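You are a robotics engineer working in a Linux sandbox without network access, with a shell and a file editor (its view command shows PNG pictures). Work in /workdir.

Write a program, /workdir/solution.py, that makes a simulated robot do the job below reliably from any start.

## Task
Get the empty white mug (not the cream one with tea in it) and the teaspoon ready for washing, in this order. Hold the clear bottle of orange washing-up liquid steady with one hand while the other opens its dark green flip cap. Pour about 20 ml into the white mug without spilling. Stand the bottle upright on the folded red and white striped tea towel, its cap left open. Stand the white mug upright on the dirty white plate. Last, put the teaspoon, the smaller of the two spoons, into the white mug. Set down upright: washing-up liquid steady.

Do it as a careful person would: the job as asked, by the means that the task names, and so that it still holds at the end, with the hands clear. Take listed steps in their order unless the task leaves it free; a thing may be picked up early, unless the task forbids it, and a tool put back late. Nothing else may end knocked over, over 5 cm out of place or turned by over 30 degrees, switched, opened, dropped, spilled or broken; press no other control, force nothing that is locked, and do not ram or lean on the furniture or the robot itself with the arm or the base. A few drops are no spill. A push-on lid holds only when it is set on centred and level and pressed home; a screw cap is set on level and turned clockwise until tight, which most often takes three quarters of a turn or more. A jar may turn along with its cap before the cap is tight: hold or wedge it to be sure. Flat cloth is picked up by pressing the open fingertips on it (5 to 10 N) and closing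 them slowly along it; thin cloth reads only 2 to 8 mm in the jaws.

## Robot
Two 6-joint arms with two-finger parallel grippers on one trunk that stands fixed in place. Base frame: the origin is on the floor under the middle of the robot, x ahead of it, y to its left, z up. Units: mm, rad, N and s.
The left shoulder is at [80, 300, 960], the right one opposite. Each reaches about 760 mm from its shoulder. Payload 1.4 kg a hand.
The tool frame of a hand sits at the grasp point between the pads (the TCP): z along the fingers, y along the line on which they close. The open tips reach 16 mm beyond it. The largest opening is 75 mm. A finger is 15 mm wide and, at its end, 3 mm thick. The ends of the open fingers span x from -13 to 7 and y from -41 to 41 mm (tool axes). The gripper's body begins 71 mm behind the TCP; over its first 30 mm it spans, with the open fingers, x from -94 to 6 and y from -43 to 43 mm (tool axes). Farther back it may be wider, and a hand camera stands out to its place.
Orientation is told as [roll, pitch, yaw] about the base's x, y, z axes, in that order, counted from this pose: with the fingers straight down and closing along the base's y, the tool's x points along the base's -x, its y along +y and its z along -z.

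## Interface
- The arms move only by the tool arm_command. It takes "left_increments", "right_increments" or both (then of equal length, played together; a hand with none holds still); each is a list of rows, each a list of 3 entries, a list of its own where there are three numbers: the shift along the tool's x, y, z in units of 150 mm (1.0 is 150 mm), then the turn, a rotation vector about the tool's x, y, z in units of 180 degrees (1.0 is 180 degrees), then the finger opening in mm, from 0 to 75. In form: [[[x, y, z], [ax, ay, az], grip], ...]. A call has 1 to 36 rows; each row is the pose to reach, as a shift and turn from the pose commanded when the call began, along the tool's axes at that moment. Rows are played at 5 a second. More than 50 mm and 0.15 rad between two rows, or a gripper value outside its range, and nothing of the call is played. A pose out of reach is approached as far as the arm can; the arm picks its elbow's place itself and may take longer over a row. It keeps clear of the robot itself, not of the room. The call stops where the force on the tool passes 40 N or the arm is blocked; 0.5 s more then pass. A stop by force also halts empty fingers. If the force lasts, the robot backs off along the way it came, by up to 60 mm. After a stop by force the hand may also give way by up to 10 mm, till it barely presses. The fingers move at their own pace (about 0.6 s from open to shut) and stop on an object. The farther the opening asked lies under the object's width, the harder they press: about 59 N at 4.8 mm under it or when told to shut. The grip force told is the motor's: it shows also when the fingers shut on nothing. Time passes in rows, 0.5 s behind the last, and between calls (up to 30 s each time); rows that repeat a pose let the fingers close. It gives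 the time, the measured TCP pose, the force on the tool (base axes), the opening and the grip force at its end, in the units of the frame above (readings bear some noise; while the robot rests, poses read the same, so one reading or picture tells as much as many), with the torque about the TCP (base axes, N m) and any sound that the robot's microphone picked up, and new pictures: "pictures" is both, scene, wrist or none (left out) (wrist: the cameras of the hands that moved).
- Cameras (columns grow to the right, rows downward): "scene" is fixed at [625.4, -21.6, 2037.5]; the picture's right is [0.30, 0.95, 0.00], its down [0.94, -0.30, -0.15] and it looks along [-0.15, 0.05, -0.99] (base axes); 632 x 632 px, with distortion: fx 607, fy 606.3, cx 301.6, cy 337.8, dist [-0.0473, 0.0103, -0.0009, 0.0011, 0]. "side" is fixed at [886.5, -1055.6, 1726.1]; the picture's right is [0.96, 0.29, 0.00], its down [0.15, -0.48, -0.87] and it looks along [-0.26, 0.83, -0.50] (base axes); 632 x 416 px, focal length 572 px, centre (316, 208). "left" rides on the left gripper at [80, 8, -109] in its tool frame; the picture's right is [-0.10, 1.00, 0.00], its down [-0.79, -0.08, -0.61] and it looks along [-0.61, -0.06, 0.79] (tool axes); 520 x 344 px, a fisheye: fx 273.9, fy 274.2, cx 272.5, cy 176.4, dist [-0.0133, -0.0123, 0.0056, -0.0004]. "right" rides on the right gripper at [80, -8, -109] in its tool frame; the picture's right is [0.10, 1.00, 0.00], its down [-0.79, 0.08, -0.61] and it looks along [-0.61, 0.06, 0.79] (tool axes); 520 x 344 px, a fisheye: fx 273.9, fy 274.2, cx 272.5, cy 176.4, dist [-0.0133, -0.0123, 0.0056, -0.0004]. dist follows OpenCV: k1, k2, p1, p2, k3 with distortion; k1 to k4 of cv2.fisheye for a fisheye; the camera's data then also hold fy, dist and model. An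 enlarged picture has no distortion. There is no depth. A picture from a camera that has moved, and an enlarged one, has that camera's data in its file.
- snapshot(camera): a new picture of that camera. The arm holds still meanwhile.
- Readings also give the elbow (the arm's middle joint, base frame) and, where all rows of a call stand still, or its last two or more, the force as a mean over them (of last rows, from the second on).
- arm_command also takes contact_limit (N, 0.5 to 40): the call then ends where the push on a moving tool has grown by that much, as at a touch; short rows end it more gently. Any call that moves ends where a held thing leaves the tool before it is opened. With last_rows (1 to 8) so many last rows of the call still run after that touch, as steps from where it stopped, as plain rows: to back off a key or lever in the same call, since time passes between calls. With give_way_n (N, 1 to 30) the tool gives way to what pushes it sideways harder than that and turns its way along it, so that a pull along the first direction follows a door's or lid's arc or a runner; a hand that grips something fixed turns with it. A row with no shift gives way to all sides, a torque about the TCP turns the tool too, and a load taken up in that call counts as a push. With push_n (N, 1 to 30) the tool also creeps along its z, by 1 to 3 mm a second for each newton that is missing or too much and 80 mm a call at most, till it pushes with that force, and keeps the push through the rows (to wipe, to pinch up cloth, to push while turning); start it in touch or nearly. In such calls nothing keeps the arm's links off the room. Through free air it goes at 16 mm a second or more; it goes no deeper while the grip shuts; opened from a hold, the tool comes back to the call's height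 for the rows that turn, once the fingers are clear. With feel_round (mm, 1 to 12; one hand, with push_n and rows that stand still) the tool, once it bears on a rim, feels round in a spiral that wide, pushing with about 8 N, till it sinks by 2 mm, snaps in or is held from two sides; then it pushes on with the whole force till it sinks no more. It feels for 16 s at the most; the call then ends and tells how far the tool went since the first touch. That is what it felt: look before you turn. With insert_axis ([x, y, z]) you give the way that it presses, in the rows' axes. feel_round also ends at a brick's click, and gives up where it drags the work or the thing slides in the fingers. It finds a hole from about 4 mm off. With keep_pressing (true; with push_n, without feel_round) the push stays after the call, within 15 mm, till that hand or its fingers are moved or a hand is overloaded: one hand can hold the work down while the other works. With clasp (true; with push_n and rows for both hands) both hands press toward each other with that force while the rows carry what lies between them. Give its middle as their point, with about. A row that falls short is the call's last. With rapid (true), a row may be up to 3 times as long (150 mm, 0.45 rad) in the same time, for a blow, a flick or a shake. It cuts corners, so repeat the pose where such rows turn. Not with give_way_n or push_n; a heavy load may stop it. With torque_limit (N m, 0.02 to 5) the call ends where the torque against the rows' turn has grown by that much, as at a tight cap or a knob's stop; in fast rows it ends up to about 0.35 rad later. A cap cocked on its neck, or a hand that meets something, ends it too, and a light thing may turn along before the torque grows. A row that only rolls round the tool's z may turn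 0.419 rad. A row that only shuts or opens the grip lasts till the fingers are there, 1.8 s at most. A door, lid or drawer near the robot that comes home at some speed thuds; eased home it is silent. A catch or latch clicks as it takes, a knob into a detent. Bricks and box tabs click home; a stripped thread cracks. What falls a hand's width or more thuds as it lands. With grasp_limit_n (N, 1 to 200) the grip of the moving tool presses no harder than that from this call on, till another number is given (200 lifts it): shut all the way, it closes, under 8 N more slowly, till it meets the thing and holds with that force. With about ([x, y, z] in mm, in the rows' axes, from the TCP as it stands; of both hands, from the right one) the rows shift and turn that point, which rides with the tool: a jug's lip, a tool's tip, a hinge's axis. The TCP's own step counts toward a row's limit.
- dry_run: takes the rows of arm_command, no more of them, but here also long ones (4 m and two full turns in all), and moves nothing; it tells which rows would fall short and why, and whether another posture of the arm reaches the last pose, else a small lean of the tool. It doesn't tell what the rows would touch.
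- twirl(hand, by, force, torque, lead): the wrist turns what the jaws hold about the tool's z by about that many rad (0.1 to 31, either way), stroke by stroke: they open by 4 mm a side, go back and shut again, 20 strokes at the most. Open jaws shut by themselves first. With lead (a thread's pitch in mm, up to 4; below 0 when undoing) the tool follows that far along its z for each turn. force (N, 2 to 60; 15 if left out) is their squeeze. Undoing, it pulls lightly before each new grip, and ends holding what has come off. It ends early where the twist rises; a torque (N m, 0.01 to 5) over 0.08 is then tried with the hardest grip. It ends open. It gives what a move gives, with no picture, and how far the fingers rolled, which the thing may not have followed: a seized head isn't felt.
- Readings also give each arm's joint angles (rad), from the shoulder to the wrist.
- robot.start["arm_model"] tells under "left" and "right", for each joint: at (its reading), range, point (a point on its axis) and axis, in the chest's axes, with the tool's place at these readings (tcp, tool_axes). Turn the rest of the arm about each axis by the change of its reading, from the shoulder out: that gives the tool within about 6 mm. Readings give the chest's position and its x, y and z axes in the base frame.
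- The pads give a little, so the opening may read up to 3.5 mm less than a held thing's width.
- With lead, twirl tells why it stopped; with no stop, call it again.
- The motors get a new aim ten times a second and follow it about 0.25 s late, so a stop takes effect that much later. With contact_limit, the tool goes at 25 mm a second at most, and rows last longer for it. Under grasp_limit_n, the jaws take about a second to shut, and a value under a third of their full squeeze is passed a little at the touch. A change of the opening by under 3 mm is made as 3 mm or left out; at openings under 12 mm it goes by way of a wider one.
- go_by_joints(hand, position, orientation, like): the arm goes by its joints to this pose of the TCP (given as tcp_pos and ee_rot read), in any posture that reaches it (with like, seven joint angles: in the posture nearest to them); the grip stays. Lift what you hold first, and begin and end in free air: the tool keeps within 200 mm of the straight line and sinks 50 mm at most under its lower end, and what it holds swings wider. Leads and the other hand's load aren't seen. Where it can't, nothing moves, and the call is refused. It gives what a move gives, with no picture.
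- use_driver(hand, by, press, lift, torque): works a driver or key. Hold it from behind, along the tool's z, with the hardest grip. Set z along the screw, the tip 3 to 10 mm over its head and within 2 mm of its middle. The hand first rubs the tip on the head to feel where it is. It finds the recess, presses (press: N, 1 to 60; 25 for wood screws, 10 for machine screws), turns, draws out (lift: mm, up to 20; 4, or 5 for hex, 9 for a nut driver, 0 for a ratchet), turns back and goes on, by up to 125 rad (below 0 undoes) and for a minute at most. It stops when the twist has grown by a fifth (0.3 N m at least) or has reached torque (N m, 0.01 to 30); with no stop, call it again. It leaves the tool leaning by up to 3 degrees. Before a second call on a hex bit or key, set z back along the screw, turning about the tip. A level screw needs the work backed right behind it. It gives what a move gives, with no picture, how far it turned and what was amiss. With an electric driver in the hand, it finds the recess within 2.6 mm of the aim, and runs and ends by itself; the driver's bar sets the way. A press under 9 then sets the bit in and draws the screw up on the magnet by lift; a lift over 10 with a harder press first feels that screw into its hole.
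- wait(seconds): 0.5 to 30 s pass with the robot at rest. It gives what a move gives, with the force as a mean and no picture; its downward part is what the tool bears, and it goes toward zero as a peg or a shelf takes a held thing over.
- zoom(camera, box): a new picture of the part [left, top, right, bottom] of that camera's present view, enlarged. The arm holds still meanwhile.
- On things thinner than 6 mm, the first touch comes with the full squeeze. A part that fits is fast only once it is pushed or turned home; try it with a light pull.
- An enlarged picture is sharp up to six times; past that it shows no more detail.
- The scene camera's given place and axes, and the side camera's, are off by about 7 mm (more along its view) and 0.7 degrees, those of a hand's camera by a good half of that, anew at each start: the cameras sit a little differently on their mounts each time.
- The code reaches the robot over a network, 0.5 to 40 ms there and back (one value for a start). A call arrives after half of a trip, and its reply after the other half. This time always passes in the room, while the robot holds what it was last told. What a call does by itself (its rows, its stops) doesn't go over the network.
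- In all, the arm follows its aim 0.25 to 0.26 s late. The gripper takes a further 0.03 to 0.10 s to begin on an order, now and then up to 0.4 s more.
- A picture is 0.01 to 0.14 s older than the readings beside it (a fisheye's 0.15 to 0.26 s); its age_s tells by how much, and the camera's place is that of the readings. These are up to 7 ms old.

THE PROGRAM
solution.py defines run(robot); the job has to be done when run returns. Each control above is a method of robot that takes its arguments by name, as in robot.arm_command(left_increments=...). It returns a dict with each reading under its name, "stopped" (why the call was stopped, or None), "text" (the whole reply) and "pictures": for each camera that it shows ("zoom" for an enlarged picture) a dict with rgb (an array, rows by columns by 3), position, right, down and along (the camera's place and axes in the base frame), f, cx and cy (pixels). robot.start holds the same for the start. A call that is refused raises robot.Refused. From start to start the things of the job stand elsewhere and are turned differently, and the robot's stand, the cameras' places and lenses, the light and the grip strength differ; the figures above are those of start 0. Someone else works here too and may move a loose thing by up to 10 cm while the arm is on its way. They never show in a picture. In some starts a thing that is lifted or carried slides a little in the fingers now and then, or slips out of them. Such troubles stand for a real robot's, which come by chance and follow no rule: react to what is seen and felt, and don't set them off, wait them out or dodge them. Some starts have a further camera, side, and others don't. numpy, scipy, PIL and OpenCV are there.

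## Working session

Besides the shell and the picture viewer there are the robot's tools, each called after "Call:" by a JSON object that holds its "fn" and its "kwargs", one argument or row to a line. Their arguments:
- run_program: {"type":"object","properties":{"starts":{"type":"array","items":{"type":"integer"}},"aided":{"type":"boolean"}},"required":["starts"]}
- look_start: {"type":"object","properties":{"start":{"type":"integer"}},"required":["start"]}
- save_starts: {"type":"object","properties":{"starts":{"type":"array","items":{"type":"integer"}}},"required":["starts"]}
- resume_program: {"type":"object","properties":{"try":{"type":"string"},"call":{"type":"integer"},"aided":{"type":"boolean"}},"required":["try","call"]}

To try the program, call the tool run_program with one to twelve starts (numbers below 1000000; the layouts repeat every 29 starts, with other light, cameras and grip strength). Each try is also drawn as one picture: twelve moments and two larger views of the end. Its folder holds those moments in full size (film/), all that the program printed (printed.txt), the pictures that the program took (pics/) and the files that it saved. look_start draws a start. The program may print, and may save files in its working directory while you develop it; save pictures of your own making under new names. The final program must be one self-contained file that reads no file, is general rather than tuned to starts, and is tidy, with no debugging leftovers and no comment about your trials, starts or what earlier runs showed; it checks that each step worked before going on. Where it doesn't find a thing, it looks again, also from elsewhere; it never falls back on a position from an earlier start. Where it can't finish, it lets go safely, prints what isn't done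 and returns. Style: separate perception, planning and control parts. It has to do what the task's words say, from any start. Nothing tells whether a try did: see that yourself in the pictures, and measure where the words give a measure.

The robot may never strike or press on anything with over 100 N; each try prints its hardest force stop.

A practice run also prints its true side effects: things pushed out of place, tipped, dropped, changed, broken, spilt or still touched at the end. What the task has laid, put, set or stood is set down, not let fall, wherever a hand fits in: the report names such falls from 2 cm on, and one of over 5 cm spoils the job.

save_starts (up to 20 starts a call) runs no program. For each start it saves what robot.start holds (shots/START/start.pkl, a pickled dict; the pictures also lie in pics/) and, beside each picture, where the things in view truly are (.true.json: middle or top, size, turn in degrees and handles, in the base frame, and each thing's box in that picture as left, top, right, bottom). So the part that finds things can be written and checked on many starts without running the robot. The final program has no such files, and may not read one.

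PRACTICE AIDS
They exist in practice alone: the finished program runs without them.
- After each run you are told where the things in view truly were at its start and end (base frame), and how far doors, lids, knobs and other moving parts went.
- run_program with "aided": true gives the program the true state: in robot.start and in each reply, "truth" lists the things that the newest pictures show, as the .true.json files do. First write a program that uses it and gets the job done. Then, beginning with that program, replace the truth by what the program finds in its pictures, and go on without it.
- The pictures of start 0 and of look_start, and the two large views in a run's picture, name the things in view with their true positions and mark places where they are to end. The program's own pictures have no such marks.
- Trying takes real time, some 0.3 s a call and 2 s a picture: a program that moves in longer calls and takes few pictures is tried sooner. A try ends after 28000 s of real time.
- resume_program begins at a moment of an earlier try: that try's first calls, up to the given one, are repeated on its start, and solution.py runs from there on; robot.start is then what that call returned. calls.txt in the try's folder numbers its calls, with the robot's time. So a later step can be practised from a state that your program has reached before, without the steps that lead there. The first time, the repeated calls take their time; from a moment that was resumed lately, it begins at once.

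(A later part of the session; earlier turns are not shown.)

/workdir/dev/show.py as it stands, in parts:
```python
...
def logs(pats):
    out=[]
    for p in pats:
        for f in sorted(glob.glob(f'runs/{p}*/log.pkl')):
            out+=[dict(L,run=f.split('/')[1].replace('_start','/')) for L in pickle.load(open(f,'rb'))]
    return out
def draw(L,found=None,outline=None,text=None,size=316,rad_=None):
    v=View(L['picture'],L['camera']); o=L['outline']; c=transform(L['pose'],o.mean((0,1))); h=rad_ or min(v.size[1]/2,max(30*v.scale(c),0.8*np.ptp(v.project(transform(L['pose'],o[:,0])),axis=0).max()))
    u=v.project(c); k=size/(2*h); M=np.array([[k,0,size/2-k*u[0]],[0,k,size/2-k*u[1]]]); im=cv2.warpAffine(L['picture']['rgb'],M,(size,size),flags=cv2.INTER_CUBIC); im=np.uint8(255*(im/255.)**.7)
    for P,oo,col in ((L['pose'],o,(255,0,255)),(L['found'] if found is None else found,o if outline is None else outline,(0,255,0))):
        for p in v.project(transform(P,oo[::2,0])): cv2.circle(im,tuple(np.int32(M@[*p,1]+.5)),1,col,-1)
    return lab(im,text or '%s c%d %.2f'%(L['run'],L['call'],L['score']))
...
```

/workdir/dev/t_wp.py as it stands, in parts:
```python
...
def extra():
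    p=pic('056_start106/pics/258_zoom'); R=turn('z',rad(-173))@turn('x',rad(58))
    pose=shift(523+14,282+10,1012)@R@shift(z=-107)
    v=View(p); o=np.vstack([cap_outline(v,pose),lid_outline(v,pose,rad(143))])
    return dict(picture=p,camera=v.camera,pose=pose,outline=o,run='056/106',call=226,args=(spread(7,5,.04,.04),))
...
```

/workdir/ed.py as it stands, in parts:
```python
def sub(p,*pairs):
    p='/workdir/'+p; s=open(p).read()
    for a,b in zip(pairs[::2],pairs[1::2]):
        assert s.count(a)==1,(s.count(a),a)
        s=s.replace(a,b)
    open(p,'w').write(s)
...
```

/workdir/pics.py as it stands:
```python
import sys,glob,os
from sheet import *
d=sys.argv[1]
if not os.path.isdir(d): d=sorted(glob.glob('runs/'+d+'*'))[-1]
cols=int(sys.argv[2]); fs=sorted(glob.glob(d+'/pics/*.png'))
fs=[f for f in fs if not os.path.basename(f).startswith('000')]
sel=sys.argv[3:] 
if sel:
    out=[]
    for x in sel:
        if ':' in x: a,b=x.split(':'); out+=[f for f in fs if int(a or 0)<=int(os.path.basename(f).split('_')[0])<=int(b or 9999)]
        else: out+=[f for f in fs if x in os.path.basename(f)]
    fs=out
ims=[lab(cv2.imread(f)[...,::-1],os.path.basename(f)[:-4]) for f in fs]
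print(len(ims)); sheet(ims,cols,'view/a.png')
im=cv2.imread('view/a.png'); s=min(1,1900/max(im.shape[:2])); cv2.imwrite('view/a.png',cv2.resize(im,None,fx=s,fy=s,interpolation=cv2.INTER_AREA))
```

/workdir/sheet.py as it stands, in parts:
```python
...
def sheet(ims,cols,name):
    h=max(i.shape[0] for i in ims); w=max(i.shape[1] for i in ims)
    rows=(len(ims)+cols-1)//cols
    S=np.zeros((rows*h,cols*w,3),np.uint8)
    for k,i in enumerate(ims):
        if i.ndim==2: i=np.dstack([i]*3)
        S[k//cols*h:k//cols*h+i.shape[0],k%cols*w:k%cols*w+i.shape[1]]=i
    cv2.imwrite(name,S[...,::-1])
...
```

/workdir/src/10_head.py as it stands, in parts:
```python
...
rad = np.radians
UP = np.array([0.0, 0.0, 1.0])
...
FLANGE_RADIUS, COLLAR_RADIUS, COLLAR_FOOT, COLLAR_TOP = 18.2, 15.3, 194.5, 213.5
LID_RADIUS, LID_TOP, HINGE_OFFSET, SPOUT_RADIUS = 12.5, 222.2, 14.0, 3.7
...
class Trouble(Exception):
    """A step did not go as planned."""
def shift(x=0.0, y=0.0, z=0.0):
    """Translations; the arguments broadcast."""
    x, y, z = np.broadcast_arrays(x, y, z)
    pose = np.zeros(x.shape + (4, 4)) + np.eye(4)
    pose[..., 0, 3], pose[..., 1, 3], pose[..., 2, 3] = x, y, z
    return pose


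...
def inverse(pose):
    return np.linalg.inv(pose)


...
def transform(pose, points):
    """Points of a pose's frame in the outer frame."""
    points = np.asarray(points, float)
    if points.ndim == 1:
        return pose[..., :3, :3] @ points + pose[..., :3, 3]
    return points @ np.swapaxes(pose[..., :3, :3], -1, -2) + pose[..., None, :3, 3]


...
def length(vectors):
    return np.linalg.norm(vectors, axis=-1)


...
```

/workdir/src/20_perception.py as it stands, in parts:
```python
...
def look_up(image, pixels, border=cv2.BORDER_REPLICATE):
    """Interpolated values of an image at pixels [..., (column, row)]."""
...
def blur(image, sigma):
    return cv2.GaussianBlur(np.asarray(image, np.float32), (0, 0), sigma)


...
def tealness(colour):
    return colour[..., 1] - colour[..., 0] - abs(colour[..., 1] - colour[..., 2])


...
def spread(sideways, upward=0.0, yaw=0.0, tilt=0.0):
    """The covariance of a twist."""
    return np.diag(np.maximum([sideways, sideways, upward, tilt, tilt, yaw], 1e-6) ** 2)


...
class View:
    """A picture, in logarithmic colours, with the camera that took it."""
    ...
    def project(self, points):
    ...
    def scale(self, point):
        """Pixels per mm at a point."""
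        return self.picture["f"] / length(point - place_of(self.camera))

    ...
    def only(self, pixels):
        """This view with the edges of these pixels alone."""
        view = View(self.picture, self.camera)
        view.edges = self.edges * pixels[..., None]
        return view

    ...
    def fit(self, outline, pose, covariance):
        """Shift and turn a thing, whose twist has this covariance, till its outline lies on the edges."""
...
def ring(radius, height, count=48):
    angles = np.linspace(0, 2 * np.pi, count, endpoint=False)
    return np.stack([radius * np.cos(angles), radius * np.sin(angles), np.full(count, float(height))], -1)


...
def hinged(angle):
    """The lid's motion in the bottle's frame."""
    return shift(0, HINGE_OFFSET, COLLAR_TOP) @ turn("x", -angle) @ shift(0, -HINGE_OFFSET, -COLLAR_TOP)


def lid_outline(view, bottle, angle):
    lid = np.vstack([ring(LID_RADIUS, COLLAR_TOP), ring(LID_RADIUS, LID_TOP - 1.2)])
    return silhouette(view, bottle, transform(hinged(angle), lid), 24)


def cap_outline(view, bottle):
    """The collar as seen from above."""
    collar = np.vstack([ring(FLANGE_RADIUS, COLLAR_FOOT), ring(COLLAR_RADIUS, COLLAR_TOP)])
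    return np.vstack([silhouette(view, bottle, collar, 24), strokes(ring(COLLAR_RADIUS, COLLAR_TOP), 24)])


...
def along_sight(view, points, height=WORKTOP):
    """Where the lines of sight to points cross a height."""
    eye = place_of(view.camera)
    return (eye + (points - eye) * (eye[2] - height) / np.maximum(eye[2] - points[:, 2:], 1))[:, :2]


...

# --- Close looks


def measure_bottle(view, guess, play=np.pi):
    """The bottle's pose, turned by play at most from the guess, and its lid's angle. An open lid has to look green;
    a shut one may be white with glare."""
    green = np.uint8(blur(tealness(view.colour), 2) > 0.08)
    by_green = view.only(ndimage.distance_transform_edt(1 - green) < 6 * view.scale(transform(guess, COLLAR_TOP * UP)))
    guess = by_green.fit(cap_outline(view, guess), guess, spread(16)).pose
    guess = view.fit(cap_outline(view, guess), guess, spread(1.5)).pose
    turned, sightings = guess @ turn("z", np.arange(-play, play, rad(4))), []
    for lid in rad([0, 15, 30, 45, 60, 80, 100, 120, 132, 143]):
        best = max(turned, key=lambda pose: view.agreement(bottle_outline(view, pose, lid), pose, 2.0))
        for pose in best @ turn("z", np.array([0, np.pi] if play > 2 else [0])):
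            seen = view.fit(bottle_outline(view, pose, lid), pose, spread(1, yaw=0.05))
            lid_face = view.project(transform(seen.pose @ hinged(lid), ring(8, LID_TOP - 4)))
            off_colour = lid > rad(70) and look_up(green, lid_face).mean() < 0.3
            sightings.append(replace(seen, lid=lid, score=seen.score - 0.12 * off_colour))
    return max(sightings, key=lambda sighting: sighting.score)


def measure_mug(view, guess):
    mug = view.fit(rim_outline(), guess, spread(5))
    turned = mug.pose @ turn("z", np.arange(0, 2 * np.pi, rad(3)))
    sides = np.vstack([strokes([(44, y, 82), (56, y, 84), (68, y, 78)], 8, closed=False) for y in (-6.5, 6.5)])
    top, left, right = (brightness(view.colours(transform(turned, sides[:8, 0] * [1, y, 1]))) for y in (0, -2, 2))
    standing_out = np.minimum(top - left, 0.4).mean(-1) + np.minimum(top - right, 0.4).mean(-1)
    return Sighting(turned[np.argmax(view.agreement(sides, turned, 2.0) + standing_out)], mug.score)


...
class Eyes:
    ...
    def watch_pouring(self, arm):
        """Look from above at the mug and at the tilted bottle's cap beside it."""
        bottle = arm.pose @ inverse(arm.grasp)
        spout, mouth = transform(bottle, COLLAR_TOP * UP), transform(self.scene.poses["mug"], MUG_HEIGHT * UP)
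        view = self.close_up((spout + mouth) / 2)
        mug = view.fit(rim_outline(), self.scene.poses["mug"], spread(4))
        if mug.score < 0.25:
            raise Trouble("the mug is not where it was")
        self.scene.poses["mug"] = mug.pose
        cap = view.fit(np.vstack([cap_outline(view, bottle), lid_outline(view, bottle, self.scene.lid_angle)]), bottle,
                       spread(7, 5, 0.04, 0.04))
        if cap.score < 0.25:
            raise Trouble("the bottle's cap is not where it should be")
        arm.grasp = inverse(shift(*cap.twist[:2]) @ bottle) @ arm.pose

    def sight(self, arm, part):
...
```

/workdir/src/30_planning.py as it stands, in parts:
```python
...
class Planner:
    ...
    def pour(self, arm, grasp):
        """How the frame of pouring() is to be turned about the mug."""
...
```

```bash
cd /workdir; cat dev/t_wp.py dev/show.py dev/pics.py dev/harness.py ed.py; ls dev
```

```text
exec(open('dev/show.py').read().split("if __name__")[0]); exec(open('dev/show.py').read().split("'view/a.png')")[1])
np.set_printoptions(precision=1,suppress=True,linewidth=200)
def extra():
    p=pic('056_start106/pics/258_zoom'); R=turn('z',rad(-173))@turn('x',rad(58))
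    pose=shift(523+14,282+10,1012)@R@shift(z=-107)
    v=View(p); o=np.vstack([cap_outline(v,pose),lid_outline(v,pose,rad(143))])
    return dict(picture=p,camera=v.camera,pose=pose,outline=o,run='056/106',call=226,args=(spread(7,5,.04,.04),))
if __name__=='__main__':
    L=extra(); v=View(L['picture']); ims=[]
    for d in ((0,0,0),(-3,-3,0),(3,-4,2),(0,-6,-3),(-5,-5,3)):
      for lid in (143,):
        pose=shift(*d)@L['pose']; o=np.vstack([cap_outline(v,pose),lid_outline(v,pose,rad(lid))]); s=v.fit(o,pose,L['args'][0]); print(d,s.twist[:3],np.degrees(s.twist[3:]),s.score)
        ims.append(draw(dict(L,pose=pose,outline=o,found=s.pose,score=s.score),rad_=130,size=300))
    Ls=[L for L in logs(['04[6-9]','05[015]']) if L['name']=='pour']
    print(len(Ls),np.percentile([length(L['twist'][:2]) for L in Ls],[50,90,97,100]),np.percentile([L['score'] for L in Ls],[0,5,50]))
    Ls.sort(key=lambda L:-length(L['twist'][:2]))
    ims+=[draw(L,rad_=130,size=300,text='%s %.2f %d'%(L['run'],L['score'],length(L['twist'][:2]))) for L in Ls[:15]]
    sheet(ims,5,'view/a.png')
import sys,glob
for f in ('10_head','20_perception'): exec(open(f'src/{f}.py').read())
from sheet import *
def logs(pats):
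    out=[]
    for p in pats:
        for f in sorted(glob.glob(f'runs/{p}*/log.pkl')):
            out+=[dict(L,run=f.split('/')[1].replace('_start','/')) for L in pickle.load(open(f,'rb'))]
    return out
def draw(L,found=None,outline=None,text=None,size=316,rad_=None):
    v=View(L['picture'],L['camera']); o=L['outline']; c=transform(L['pose'],o.mean((0,1))); h=rad_ or min(v.size[1]/2,max(30*v.scale(c),0.8*np.ptp(v.project(transform(L['pose'],o[:,0])),axis=0).max()))
    u=v.project(c); k=size/(2*h); M=np.array([[k,0,size/2-k*u[0]],[0,k,size/2-k*u[1]]]); im=cv2.warpAffine(L['picture']['rgb'],M,(size,size),flags=cv2.INTER_CUBIC); im=np.uint8(255*(im/255.)**.7)
    for P,oo,col in ((L['pose'],o,(255,0,255)),(L['found'] if found is None else found,o if outline is None else outline,(0,255,0))):
        for p in v.project(transform(P,oo[::2,0])): cv2.circle(im,tuple(np.int32(M@[*p,1]+.5)),1,col,-1)
    return lab(im,text or '%s c%d %.2f'%(L['run'],L['call'],L['score']))
if __name__=='__main__':
    Ls=[L for L in logs(sys.argv[2:]) if sys.argv[1] in ('all',L['name'])]
    sheet([draw(L) for L in Ls[:20]],5,'view/a.png')
def pic(f):
    import json
    d=json.load(open('runs/'+f+'.json')); d['rgb']=np.ascontiguousarray(cv2.imread('runs/'+f+'.png')[...,::-1])
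    for k in ('position','right','down','along'): d[k]=np.array(d[k])
    return d
import sys,cv2,glob,numpy as np
from sheet import *
run=sys.argv[1]; size=int(sys.argv[2]); ims=[]
for n in sys.argv[3:]:
    for f in sorted(glob.glob('runs/%s/pics/%03d_*.png'%(run,int(n)))):
        im=cv2.imread(f)[...,::-1]; k=size/max(im.shape[:2]); im=cv2.resize(im,None,fx=k,fy=k,interpolation=cv2.INTER_AREA if k<1 else cv2.INTER_CUBIC)
        pad=np.zeros((size,size,3),np.uint8); pad[:im.shape[0],:im.shape[1]]=im[:size,:size]
        ims.append(lab(pad,f.split('/')[-1]))
sheet(ims,1500//size,'view/a.png')

# ---- harness
import pickle,time,traceback
np.set_printoptions(precision=1,suppress=True,linewidth=200)
LOUD=0; LOG=[]; TRUTH={}
def truth_of(reply):
    for t in reply.get('truth') or []:
        k={'washing-up liquid bottle':'bottle','folded tea towel':'towel','side plate':'plate','teaspoon':'spoon','flip lid':'lid'}.get(t['name'],t['name'])
        if k=='mug' and ('tea' in str(t) or t.get('_skip')): continue
        if k=='mug':
            if any(u is not t and u['name']=='mug' and reply['truth'].index(u)<reply['truth'].index(t) for u in reply['truth']): continue
            if 'mug' in TRUTH and length(np.subtract(t['centre'],TRUTH['mug']['centre']))>250 and length(np.subtract(t['centre'],TRUTH['plate']['centre']))>120: continue
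        TRUTH[k]=t
_call=Link.attempt
def call(self,control,**kw):
    t=self.readings['t']; r=_call(self,control,**kw); call.n+=1; call.t=self.readings['t']
    if r is None: say('REFUSED',control,kw.get('hand'),np.array(kw.get('position',[])))
    else: truth_of(r)
    return r
call.n=0; call.t=0; Link.attempt=call
TR=open('trace.txt','w')
def traced(name):
    old=getattr(Arm,name)
    def send(self,moves,**o):
        aj=moves[-1] if name=='_send' else moves; aim=self.nominal.pose(aj); import sys; f=sys._getframe(1); names=[]
        while f and len(names)<8: names.append(f.f_code.co_name); f=f.f_back
        try: return old(self,moves,**o)
        finally:
            R=self.link.readings; p=self.nominal.pose(self.joints)
            print(call.n,'%.1f'%call.t,self.side[0],len(moves) if name=='_send' else 'H','<'.join(n for n in names if n not in('new','_play','_play_rows','_hop','follow','trace','lift_','sv','send')),'at',place_of(p),hd(p),'lag',place_of(aim-p),np.degrees(aj-self.joints),'q',np.degrees(self.joints).astype(int),'w %.1f'%self.weight,'b',np.degrees(self.bias),'F',np.array(R[self.side+'_force']),'gap',self.gap,R['stopped'] or '',T(self.held) if self.held else '',file=TR,flush=True)
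    setattr(Arm,name,send)
traced('_send'); traced('_go_by_joints')
SAID=open('said.txt','w')
def say(*a):
    print('[%d %.0fs]'%(call.n,call.t),*a,file=SAID,flush=True)
    if a[0] in ('TROUBLE','NOTSEEN','BEAT rows'): print('[%d]'%call.n,*a)
_fit=View.fit
def fit(self,outline,pose,*a,**k):
    s=_fit(self,outline,pose,*a,**k); fit.last=dict(picture=self.picture,camera=self.camera,outline=outline,pose=pose,args=a,found=s.pose,score=s.score,twist=s.twist); return s
View.fit=fit
_sight=Eyes.sight
def sight(self,arm,name,*a,**k):
    before=arm.pose
    try: return _sight(self,arm,name,*a,**k)
    finally:
        L=dict(fit.last,name=name,side=arm.side,call=call.n,hand=before,lid=self.scene.lid_angle); LOG.append(L); t=L['twist']
        if L['score']<.4 or learn.chi>12 or LOUD: say('sight',arm.side,name,'%.2f'%L['score'],t[:3],np.degrees(t[3:]),'sd',np.sqrt(L['args'][0].diagonal()[:3]),'chi %.0f'%learn.chi)
Eyes.sight=sight
def dump(): pickle.dump(LOG,open('log.pkl','wb'))
_learn=Calibration.learn
def learn(self,model,joints,s,*a,**k):
    S=self.doubt(model,joints,s.centre); learn.chi=s.twist@np.linalg.solve(np.eye(6)+s.information@S,s.information)@s.twist
    return _learn(self,model,joints,s,*a,**k)
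learn.chi=-1; Calibration.learn=learn
def T(name):
    t=TRUTH.get(name,{}); return '%s@%s y%s t%s'%(name,np.array(t.get('centre',[])).astype(int),t.get('yaw'),t.get('tilt'))
def desc(p): return '(%d,%d,%d,%d)'%(*place_of(p),np.degrees(yaw_of(p)))
def hd(p): return 'y%d p%d'%(np.degrees(np.arctan2(p[1,2],p[0,2])),np.degrees(np.arcsin(-p[2,2])))
def wrapm(cls,name,after):
    old=getattr(cls,name)
    def new(self,*a,**k):
        r=old(self,*a,**k); after(self,r,*a,**k); return r
    setattr(cls,name,new)
_T=Trouble.__init__
def ti(self,*a): _T(self,*a); say('TROUBLE',*a)
Trouble.__init__=ti
wrapm(Job,'grip',lambda j,r,arm,name,g:say('gripped',arm.side,name,'NECK'*bool(by_collar(g)),hd(arm.pose),'gap',arm.gap,'miss',place_of(inverse(j.scene.poses[name]@g)@arm.pose)))
wrapm(Job,'set_down',lambda j,r,arm,spot,*a:say('set',arm.held,desc(spot),'miss',place_of(arm.pose@inverse(arm.grasp))-place_of(spot)))
LASTN={}
def noted(e,r,name,s):
    o=LASTN.get(name); LASTN[name]=s.pose
    if r and o is not None and length(place_of(o-s.pose))<4 and s.lid in (None,0): return
    if r and o is not None and length(place_of(o-s.pose))<4 and LASTN.get('lid')==s.lid: return
    if s.lid is not None: LASTN['lid']=s.lid
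    say('note' if r else 'NOTSEEN',name,desc(s.pose),'%.2f'%s.score,'' if s.lid is None else 'lid %d'%np.degrees(s.lid),T(name).split('@')[1] if name in('bottle','mug','spoon') else '')
wrapm(Eyes,'note',noted)
_mf=mug_floor
def mug_floor(view,mug):
    fl=_mf(view,mug); rim=transform(mug, ring(MUG_RADIUS - 1.6, MUG_HEIGHT)); t=np.percentile(warmth(view.colours(fl)),95) - np.median(warmth(view.colours(rim)))
    if abs(t-LASTN.get('tint',9))>.08: say('tint %.2f n%d'%(t,len(fl)))
    LASTN['tint']=t; return fl
def mm(e,r):
    if 'mouth' in LASTN: c=r-LASTN['mouth']; say('mouth change %.3f'%np.mean(abs(c-np.median(c,0)).max(-1)>.3))
    LASTN['mouth']=r
wrapm(Eyes,'mug_mouth',mm)
_cf=Eyes.confirm
def cf(self,name,balls):
    pic=self.picture; keep=[]
    self.picture=lambda c:(keep.append(pic(c)),keep[-1])[1]
    try: _cf(self,name,balls)
    finally:
        del self.picture; view,pose=View(keep[0]),self.scene.poses[name]; o=outline_of(name,view,pose); o=o[unhidden(view,transform(pose,o[:,0]),balls)]
        say('confirm',name,len(o),*(['%.2f/%.2f'%(view.agreement(o,pose,1.5),self.overview.agreement(o,pose,1.5))] if len(o) else []))
Eyes.confirm=cf
_lift=Job.lift
def lift(self,arm):
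    was=arm.lifted; _lift(self,arm)
    if not was: say('lifted',arm.held,'w %.1f'%arm.weight,'z',(arm.pose@inverse(arm.grasp))[2,3].round(),'gap',arm.gap)
Job.lift=lift
_wp=Eyes.watch_pouring
def wp(self,arm):
    try: _wp(self,arm)
    finally: L=dict(fit.last,name='pour',call=call.n); LOG.append(L); say('watch %.2f'%L['score'],L['twist'][:3],np.degrees(L['twist'][3:]))
Eyes.watch_pouring=wp
wrapm(Arm,'fingers',lambda a,r,o,*x,**k:o==0 and __import__('sys')._getframe(2).f_code.co_name=='pinch_lid' and say('pinch',a.gap))
wrapm(Eyes,'look_at_lid',lambda e,r:say('lid %d'%np.degrees(e.scene.lid_angle)))
_sv=Job.survey
def sv(self,*a,**k):
    r=_sv(self,*a,**k)
    if not hasattr(self,'dumped') and 'plate' in TRUTH:
        self.dumped=1; sc=self.scene; pickle.dump((dict(sc.poses),sc.clutter,sc.bare,np.r_[place_of(sc.poses['plate'])[:2]-TRUTH['plate']['centre'][:2],0]),open('scene.pkl','wb'))
    return r
Job.survey=sv
def run(robot):
    truth_of(robot.start); t0=time.process_time()
    try: j=Job(robot); j.run()
    except SystemExit: pass
    finally: dump(); say('cpu %.0f'%(time.process_time()-t0))
def sub(p,*pairs):
    p='/workdir/'+p; s=open(p).read()
    for a,b in zip(pairs[::2],pairs[1::2]):
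        assert s.count(a)==1,(s.count(a),a)
        s=s.replace(a,b)
    open(p,'w').write(s)
def between(p,a,b,new):
    p='/workdir/'+p; s=open(p).read(); assert s.count(a)==1,(s.count(a),a); i=s.index(a); j=s.index(b,i+1) if b else len(s)
    open(p,'w').write(s[:i]+new+s[j:])
H,P,L,C,J='src/10_head.py','src/20_perception.py','src/30_planning.py','src/40_control.py','src/50_job.py'
b1.py
b2.py
c1.py
c2.py
e1.py
e2.py
e3.py
e4.py
e5.py
e6.py
e7.py
e8.py
f1.py
handview.py
harness.py
l6_0.pkl
l6_1.pkl
layouts.py
lib0.py
lidset.pkl
looks.py
p1.py
peek.py
pics.py
pt.sh
s1.py
s2.py
show.py
t_bp.py
t_bv.py
t_bw.py
t_bx.py
t_by.py
t_bz.py
t_chi.py
t_cl.py
t_gap.py
t_geo.py
t_l5.py
t_l6.py
t_l7.py
t_l8.py
t_l9.py
t_lid.py
t_lid2.py
t_lid3.py
t_lid4.py
t_liq.py
t_map.py
t_mouth.py
t_mug.py
t_plan.py
t_pud.py
t_q.py
t_q2.py
t_s6.py
t_s7.py
t_s8.py
t_s9.py
t_scene.py
t_set.py
t_sp.py
t_sp2.py
t_sp3.py
t_sp4.py
t_sp5.py
t_wp.py
tr.sh
unused.py
z1.py
```

```bash
cd /workdir; export PYTHONPATH=$PYTHONPATH:.:dev; python3 dev/t_wp.py
```

```text
(0, 0, 0) [ -1.5 -20.3  -8.6] [1.2 0.1 1. ] 0.48108901728349984
(-3, -3, 0) [  2.1 -19.2  -5.8] [ 1.7 -0.6 -0.1] 0.4868009979813945
(3, -4, 2) [ -3.6 -18.9  -6.6] [ 1.7 -0.8  0. ] 0.48368953715109064
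(0, -6, -3) [ -2.2 -11.5  -9.7] [ 0.9 -0.9 -0.3] 0.4678310554333419
(-5, -5, 3) [  4.5 -18.8  -6.3] [ 1.9 -0.5 -0.2] 0.4875279259450085
47 [ 4.  10.  12.8 29. ] [0.2 0.4 0.5]
```

View /workdir/view/a.png

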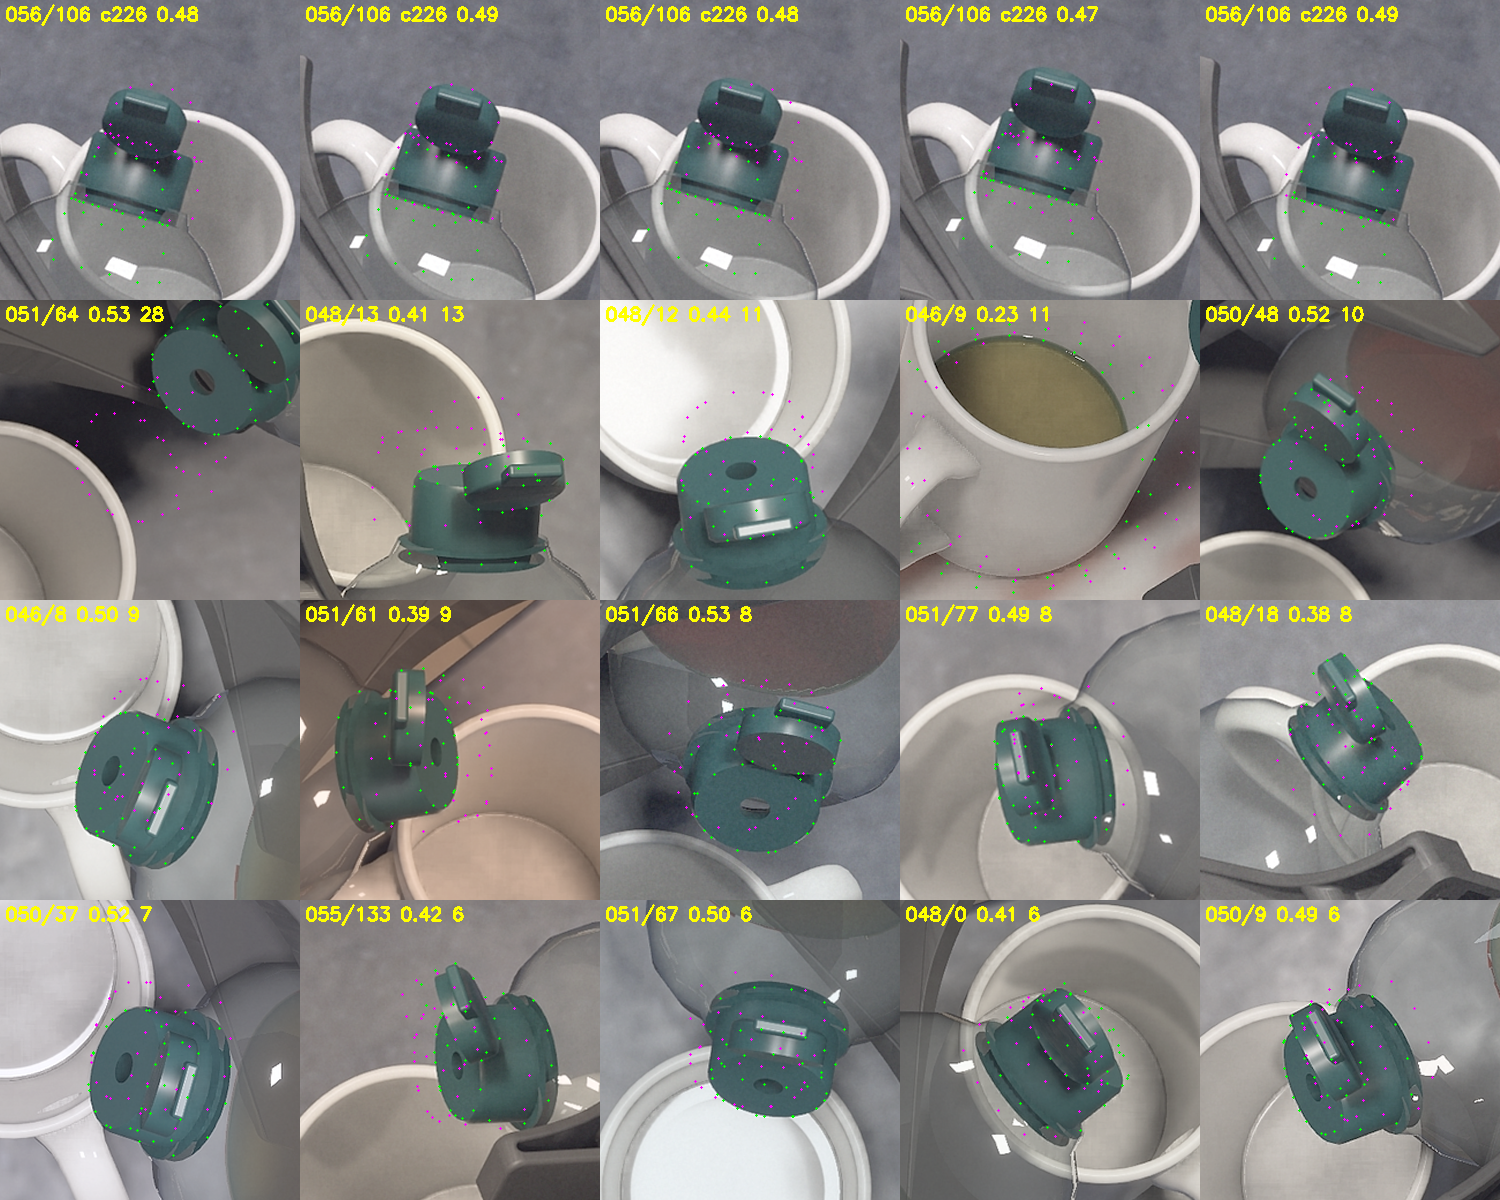

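```bash
cd /workdir; export PYTHONPATH=$PYTHONPATH:.:dev; cat > /tmp/e1.py <<'EOF'
from ed import *
sub(P,'''    green = np.uint8(blur(tealness(view.colour), 2) > 0.08)
    by_green = view.only(ndimage.distance_transform_edt(1 - green) < 6 * view.scale(transform(guess, COLLAR_TOP * UP)))
''','''    green = green_pixels(view)
    by_green = view.only(ndimage.distance_transform_edt(1 - green) < 6 * view.scale(transform(guess, COLLAR_TOP * UP)))
''','''# --- Close looks


''','''# --- Close looks


def green_pixels(view):
    return np.float32(blur(tealness(view.colour), 2) > 0.08)


''','''def measure_mug(view, guess):
''','''def measure_tilted_cap(view, guess, lid_angle):
    """The pose of the bottle that is about to pour. The cap's edges look alike, so it is first placed by its colour."""
    collar = np.vstack([ring(radius, height, 16) for radius in (8, COLLAR_RADIUS) for height in (197, 205, COLLAR_TOP)])
    lid = np.vstack([ring(radius, height, 12) for radius in (6, LID_RADIUS) for height in (COLLAR_TOP, LID_TOP)])
    steps = np.arange(-36, 37, 2)
    poses = shift(steps[:, None], steps).reshape(-1, 4, 4) @ guess
    points = transform(poses, np.vstack([collar, transform(hinged(lid_angle), lid)]))
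    cover = look_up(green_pixels(view), view.project(points)).mean(-1)
    guess = poses[np.argmax(cover)]
    outline = np.vstack([cap_outline(view, guess), lid_outline(view, guess, lid_angle)])
    cap = view.fit(outline, guess, spread(2, 2, 0.04, 0.04))
    return replace(cap, score=min(cap.score, cover.max() / 2))


def measure_mug(view, guess):
''')
EOF
python3 /tmp/e1.py
cat > dev/t_wq.py <<'EOF'
exec(open('dev/t_wp.py').read().split("if __name__")[0])
Ls=[extra()]+[L for L in logs(['04[6-9]','05[015]']) if L['name']=='pour']
rows=[]
_lu=look_up
for L in Ls:
    v=View(L['picture'],L['camera']); pose=L['pose']
    # lid angle from logged outline
    lid=min(rad([100,120,132,143]),key=lambda a:abs(np.vstack([cap_outline(v,pose),lid_outline(v,pose,a)])-L['outline']).sum() if len(L['outline'])==72 else 0)
    s=measure_tilted_cap(v,pose,lid)
    o=np.vstack([cap_outline(v,s.pose),lid_outline(v,s.pose,lid)])
    sp=lambda P:transform(P,COLLAR_TOP*UP)
    pts=np.vstack([ring(r,z,16) for r in (8,COLLAR_RADIUS) for z in (197,205,COLLAR_TOP)])
    cov=look_up(green_pixels(v),v.project(transform(s.pose,pts))).mean()
    old=L.get('found',pose)
    d=along_sight(v,sp(s.pose)[None],sp(pose)[2])[0]-along_sight(v,sp(old)[None],sp(pose)[2])[0]
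    print(L['run'],len(L['outline']),int(np.degrees(lid)),'%.2f %.2f cov %.2f'%(L.get('score',0),s.score,cov),sp(old)-sp(pose),sp(s.pose)-sp(pose),d)
    rows.append((length(d),draw(dict(L,score=s.score),found=s.pose,outline=o,rad_=130,size=300,text='%s %.2f d%.1f'%(L['run'],s.score,length(d)))))
rows.sort(key=lambda r:-r[0]); sheet([r[1] for r in rows[:15]],5,'view/a.png')
EOF
python3 dev/t_wq.py
```

```text
Traceback (most recent call last):
  File "/workdir/dev/t_wq.py", line 1, in <module>
    exec(open('dev/t_wp.py').read().split("if __name__")[0])
    ~~~~^^^^^^^^^^^^^^^^^^^^^^^^^^^^^^^^^^^^^^^^^^^^^^^^^^^^
  File "<string>", line 1
    exec(open('dev/show.py').read().split("
                                          ^
SyntaxError: unterminated string literal (detected at line 1)
```

View /workdir/view/a.png

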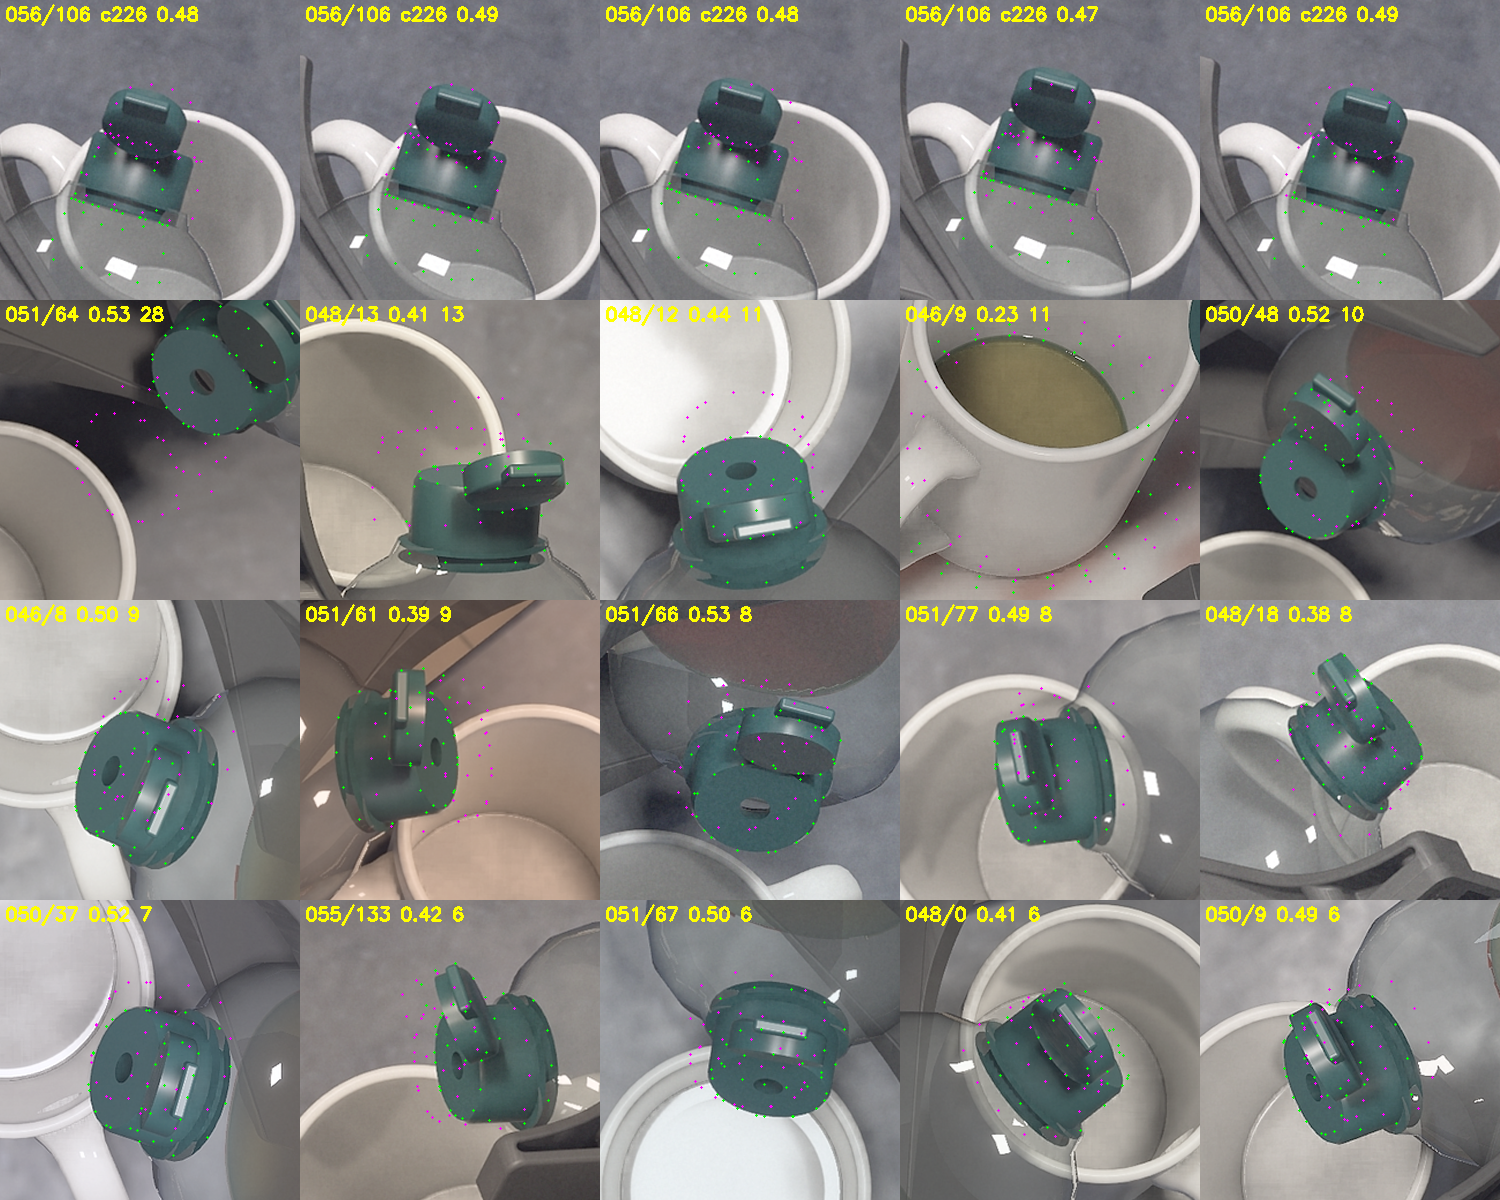

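```bash
cd /workdir; export PYTHONPATH=$PYTHONPATH:.:dev; sed -i "1s/.*/exec(open('dev\/t_wp.py').read().split(\"\\\\nif __name__\")[0])/" dev/t_wq.py; head -1 dev/t_wq.py; python3 dev/t_wq.py
```

```text
exec(open('dev/t_wp.py').read().split("\nif __name__")[0])
056/106 72 143 0.00 0.37 cov 0.80 [0. 0. 0.] [-3.2 -0.7  0.1] [-3.2 -0.6]
046/8 72 132 0.50 0.49 cov 0.93 [ 5.6  8.4 -1.2] [5.6 8.3 0.3] [0.  0.1]
046/9 72 143 0.47 0.47 cov 0.91 [-4.6  1.8  4.2] [-3.9  2.1  1.3] [ 0. -0.]
046/9 96 100 0.23 0.19 cov 0.81 [5.  9.8 0. ] [-31.2 -12.1  -0.9] [-36.4 -21.6]
048/0 72 132 0.41 0.44 cov 0.85 [ 0.3  7.1 -0.9] [1.4 5.1 2.8] [ 0.5 -1.3]
048/1 72 132 0.46 0.46 cov 0.94 [0.4 0.9 6.8] [1.5 2.5 0.8] [0.1 0. ]
048/10 72 132 0.50 0.44 cov 0.86 [ 3.7 -1.3 -1.3] [ 4.  -1.3 -0.1] [0.2 0. ]
048/11 72 132 0.50 0.46 cov 0.88 [ 0.2  3.  -1. ] [ 0.2  2.7 -1.1] [ 0.  -0.2]
048/12 72 132 0.44 0.48 cov 0.93 [8.1 7.7 1.4] [7.5 6.8 0.9] [-0.6 -0.9]
048/13 72 143 0.41 0.36 cov 0.76 [12.8 -3.4 -4.5] [12.5 -6.2  1.3] [ 0. -0.]
048/16 72 143 0.43 0.43 cov 0.90 [-2.1 -3.1  5.5] [-2.3 -1.8  1.9] [ 0.1 -0. ]
048/18 72 143 0.38 0.38 cov 0.91 [ 7.7 -1.6  3.3] [ 8.2 -1.4  1.7] [ 0. -0.]
048/3 72 143 0.44 0.44 cov 0.83 [-2.8 -0.4  4.4] [-3.4  0.8  0.3] [ 0.1 -0.1]
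048/4 72 132 0.52 0.48 cov 0.86 [0.4 3.5 3.4] [0.6 3.5 0.2] [0. 0.]
048/5 72 132 0.46 0.45 cov 0.92 [ 1.   1.  -4.2] [ 0.  -0.7  1.4] [-0.   0.1]
048/6 72 132 0.36 0.36 cov 0.82 [-6.2 -0.2 -1.7] [-6.8 -1.6  0.8] [ 0.  -0.2]
050/31 72 132 0.48 0.47 cov 0.97 [-1.2 -0.8 -4.1] [-1.8 -2.1  0.3] [-0.1 -0. ]
050/36 72 132 0.47 0.46 cov 0.88 [-1.3 -0.8  0.8] [-0.1 -2.4  1.5] [ 1.2 -1.5]
050/37 72 132 0.52 0.46 cov 0.89 [1.6 6.9 1.5] [1.5 7.1 0.2] [-0.   0.1]
050/38 72 143 0.50 0.47 cov 0.95 [0.6 3.3 3.8] [ 0.6  3.6 -0. ] [-0.  0.]
050/44 72 119 0.48 0.30 cov 0.65 [-0.1 -2.7 -3.1] [ 0.1 -4.  -1. ] [-0.  0.]
050/48 72 132 0.52 0.46 cov 0.96 [-7.9 -5.8  0.9] [-7.8 -5.4  0.1] [ 0. -0.]
050/58 72 132 0.51 0.43 cov 0.84 [-0.4  0.5 -0.2] [ 0.3 -0.3  3.5] [ 0.  -0.1]
050/59 72 143 0.43 0.44 cov 0.81 [ 1.  -2.4 -2.3] [ 0.4 -3.7  1.1] [0.  0.1]
050/62 72 132 0.54 0.47 cov 0.92 [-5.5 -1.6 -8.2] [-5.6 -5.1  0.1] [0.1 0.4]
050/72 72 132 0.40 0.40 cov 0.82 [ 2.8 -1.7 -6.1] [ 4.8 -3.6 -0.3] [-0.1 -0. ]
050/75 72 143 0.55 0.41 cov 0.88 [-0.5 -1.2 -4.9] [ 0.4 -3.2 -1.4] [-0.   0.1]
050/9 72 143 0.49 0.48 cov 0.92 [-0.1  6.4  1.9] [-0.3  6.3  2.9] [-0. -0.]
051/100 72 143 0.39 0.39 cov 0.88 [-0.1 -5.  -0. ] [-1.6 -6.3  2.6] [-0.3 -0.2]
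051/101 72 132 0.43 0.44 cov 0.93 [ 2.5  0.3 -4.1] [ 2.9 -1.4 -0.1] [-0.2 -0.1]
051/104 72 143 0.44 0.45 cov 0.90 [-2.9 -0.5  2.2] [-2.7  0.   0.3] [ 0.  -0.1]
051/60 72 132 0.38 0.36 cov 0.90 [ 2.2 -3.5 -0.4] [-1.3 -3.4  2.6] [-2.3  0.6]
051/61 72 132 0.39 0.25 cov 0.46 [-7.6 -5.8  1.5] [-7.5 -5.9  1.9] [0. 0.]
051/64 72 132 0.53 0.36 cov 0.74 [-18.9  22.8   4.2] [-19.9  24.6  -1.6] [0. 0.]
051/65 72 132 0.40 0.42 cov 0.85 [-3.8 -1.  -0. ] [-3.8 -2.3  0.6] [ 0.2 -1.1]
051/66 72 143 0.53 0.37 cov 0.80 [7.9 2.1 0. ] [ 7.9  2.3 -0.2] [0.  0.1]
051/67 72 132 0.50 0.50 cov 0.94 [-5.3  4.  -3.7] [-4.8  4.1 -0.9] [ 0.5 -0.1]
051/73 72 143 0.57 0.42 cov 0.82 [-2.4 -2.3  7. ] [-1.2 -1.4  0.9] [0.6 0.2]
051/76 72 143 0.41 0.40 cov 0.86 [ 3.6  1.4 -0.8] [3.3 1.7 0.9] [0.2 0.5]
051/77 72 143 0.49 0.47 cov 0.93 [-6.8  4.8  2.2] [-7.   4.6  2.3] [-0.2 -0.1]
055/130 72 143 0.50 0.45 cov 0.89 [1.6 1.6 0. ] [ 1.7  1.6 -0.1] [ 0.1 -0. ]
055/133 72 132 0.42 0.42 cov 0.93 [ 0.9 -7.1  5.4] [ 1.9 -6.6  1.6] [-0.2 -0.8]
055/88 72 132 0.45 0.47 cov 0.99 [ 1.3 -0.9 -5.2] [ 2.7 -2.   0.5] [ 0.2 -0.8]
055/93 72 143 0.49 0.47 cov 0.85 [-2.9 -0.3 -4.3] [-2.9  1.  -0.2] [-0.4  0.7]
055/94 72 143 0.55 0.39 cov 0.69 [-4.2  0.8 -2.2] [-4.  -0.1  0.8] [-0.  0.]
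055/96 72 143 0.51 0.42 cov 0.81 [-3.1  0.1  4.8] [-3.   0.5  1.6] [0.5 0. ]
055/98 72 132 0.50 0.48 cov 0.98 [1.2 0.1 5.8] [0.7 0.7 3.2] [-0.1  0.1]
055/99 72 143 0.60 0.44 cov 0.82 [-4.8 -0.   4.1] [-4.3  0.1  1.5] [0.2 0.1]
```

```bash
cd /workdir; export PYTHONPATH=$PYTHONPATH:.:dev; cat > /tmp/e1.py <<'EOF'
from ed import *
sub(P,'''    points = transform(poses, np.vstack([collar, transform(hinged(lid_angle), lid)]))
    cover = look_up(green_pixels(view), view.project(points)).mean(-1)
    guess = poses[np.argmax(cover)]
    outline = np.vstack([cap_outline(view, guess), lid_outline(view, guess, lid_angle)])
    cap = view.fit(outline, guess, spread(2, 2, 0.04, 0.04))
    return replace(cap, score=min(cap.score, cover.max() / 2))
''','''    pixels = view.project(transform(poses, np.vstack([collar, transform(hinged(lid_angle), lid)])))
    best = np.argmax(look_up(blur(tealness(view.colour), 2).clip(-0.1, 0.15), pixels).mean(-1))
    outline = np.vstack([cap_outline(view, poses[best]), lid_outline(view, poses[best], lid_angle)])
    cap = view.fit(outline, poses[best], spread(2, 1, 0.04, 0.04))
    return replace(cap, score=min(cap.score, look_up(green_pixels(view), pixels[best]).mean()))
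''','''        cap = view.fit(np.vstack([cap_outline(view, bottle), lid_outline(view, bottle, self.scene.lid_angle)]), bottle,
                       spread(7, 5, 0.04, 0.04))
        if cap.score < 0.25:
            raise Trouble("the bottle's cap is not where it should be")
        arm.grasp = inverse(shift(*cap.twist[:2]) @ bottle) @ arm.pose
''','''        cap = measure_tilted_cap(view, bottle, self.scene.lid_angle)
        if cap.score < 0.25:
            raise Trouble("the bottle's cap is not where it should be")
        arm.grasp = inverse(shift(*(transform(cap.pose, COLLAR_TOP * UP) - spout)[:2]) @ bottle) @ arm.pose
''')
EOF
python3 /tmp/e1.py; python3 dev/t_wq.py | awk '{print $1,$3,$4,$5,$7,$(NF-2),$(NF-1),$NF}' | column -c 200; cat runs/056_start103/printed.txt; grep -n "zoom\|snapshot" runs/056_start103/calls.txt | sed -n 1,80p | cut -c1-70 | column -c 200
```

```text
Looking again, as the bottle's cap is not where it should be.
Looking again, as the bottle has slipped.bash: column: command not found
bash: column: command not found
```

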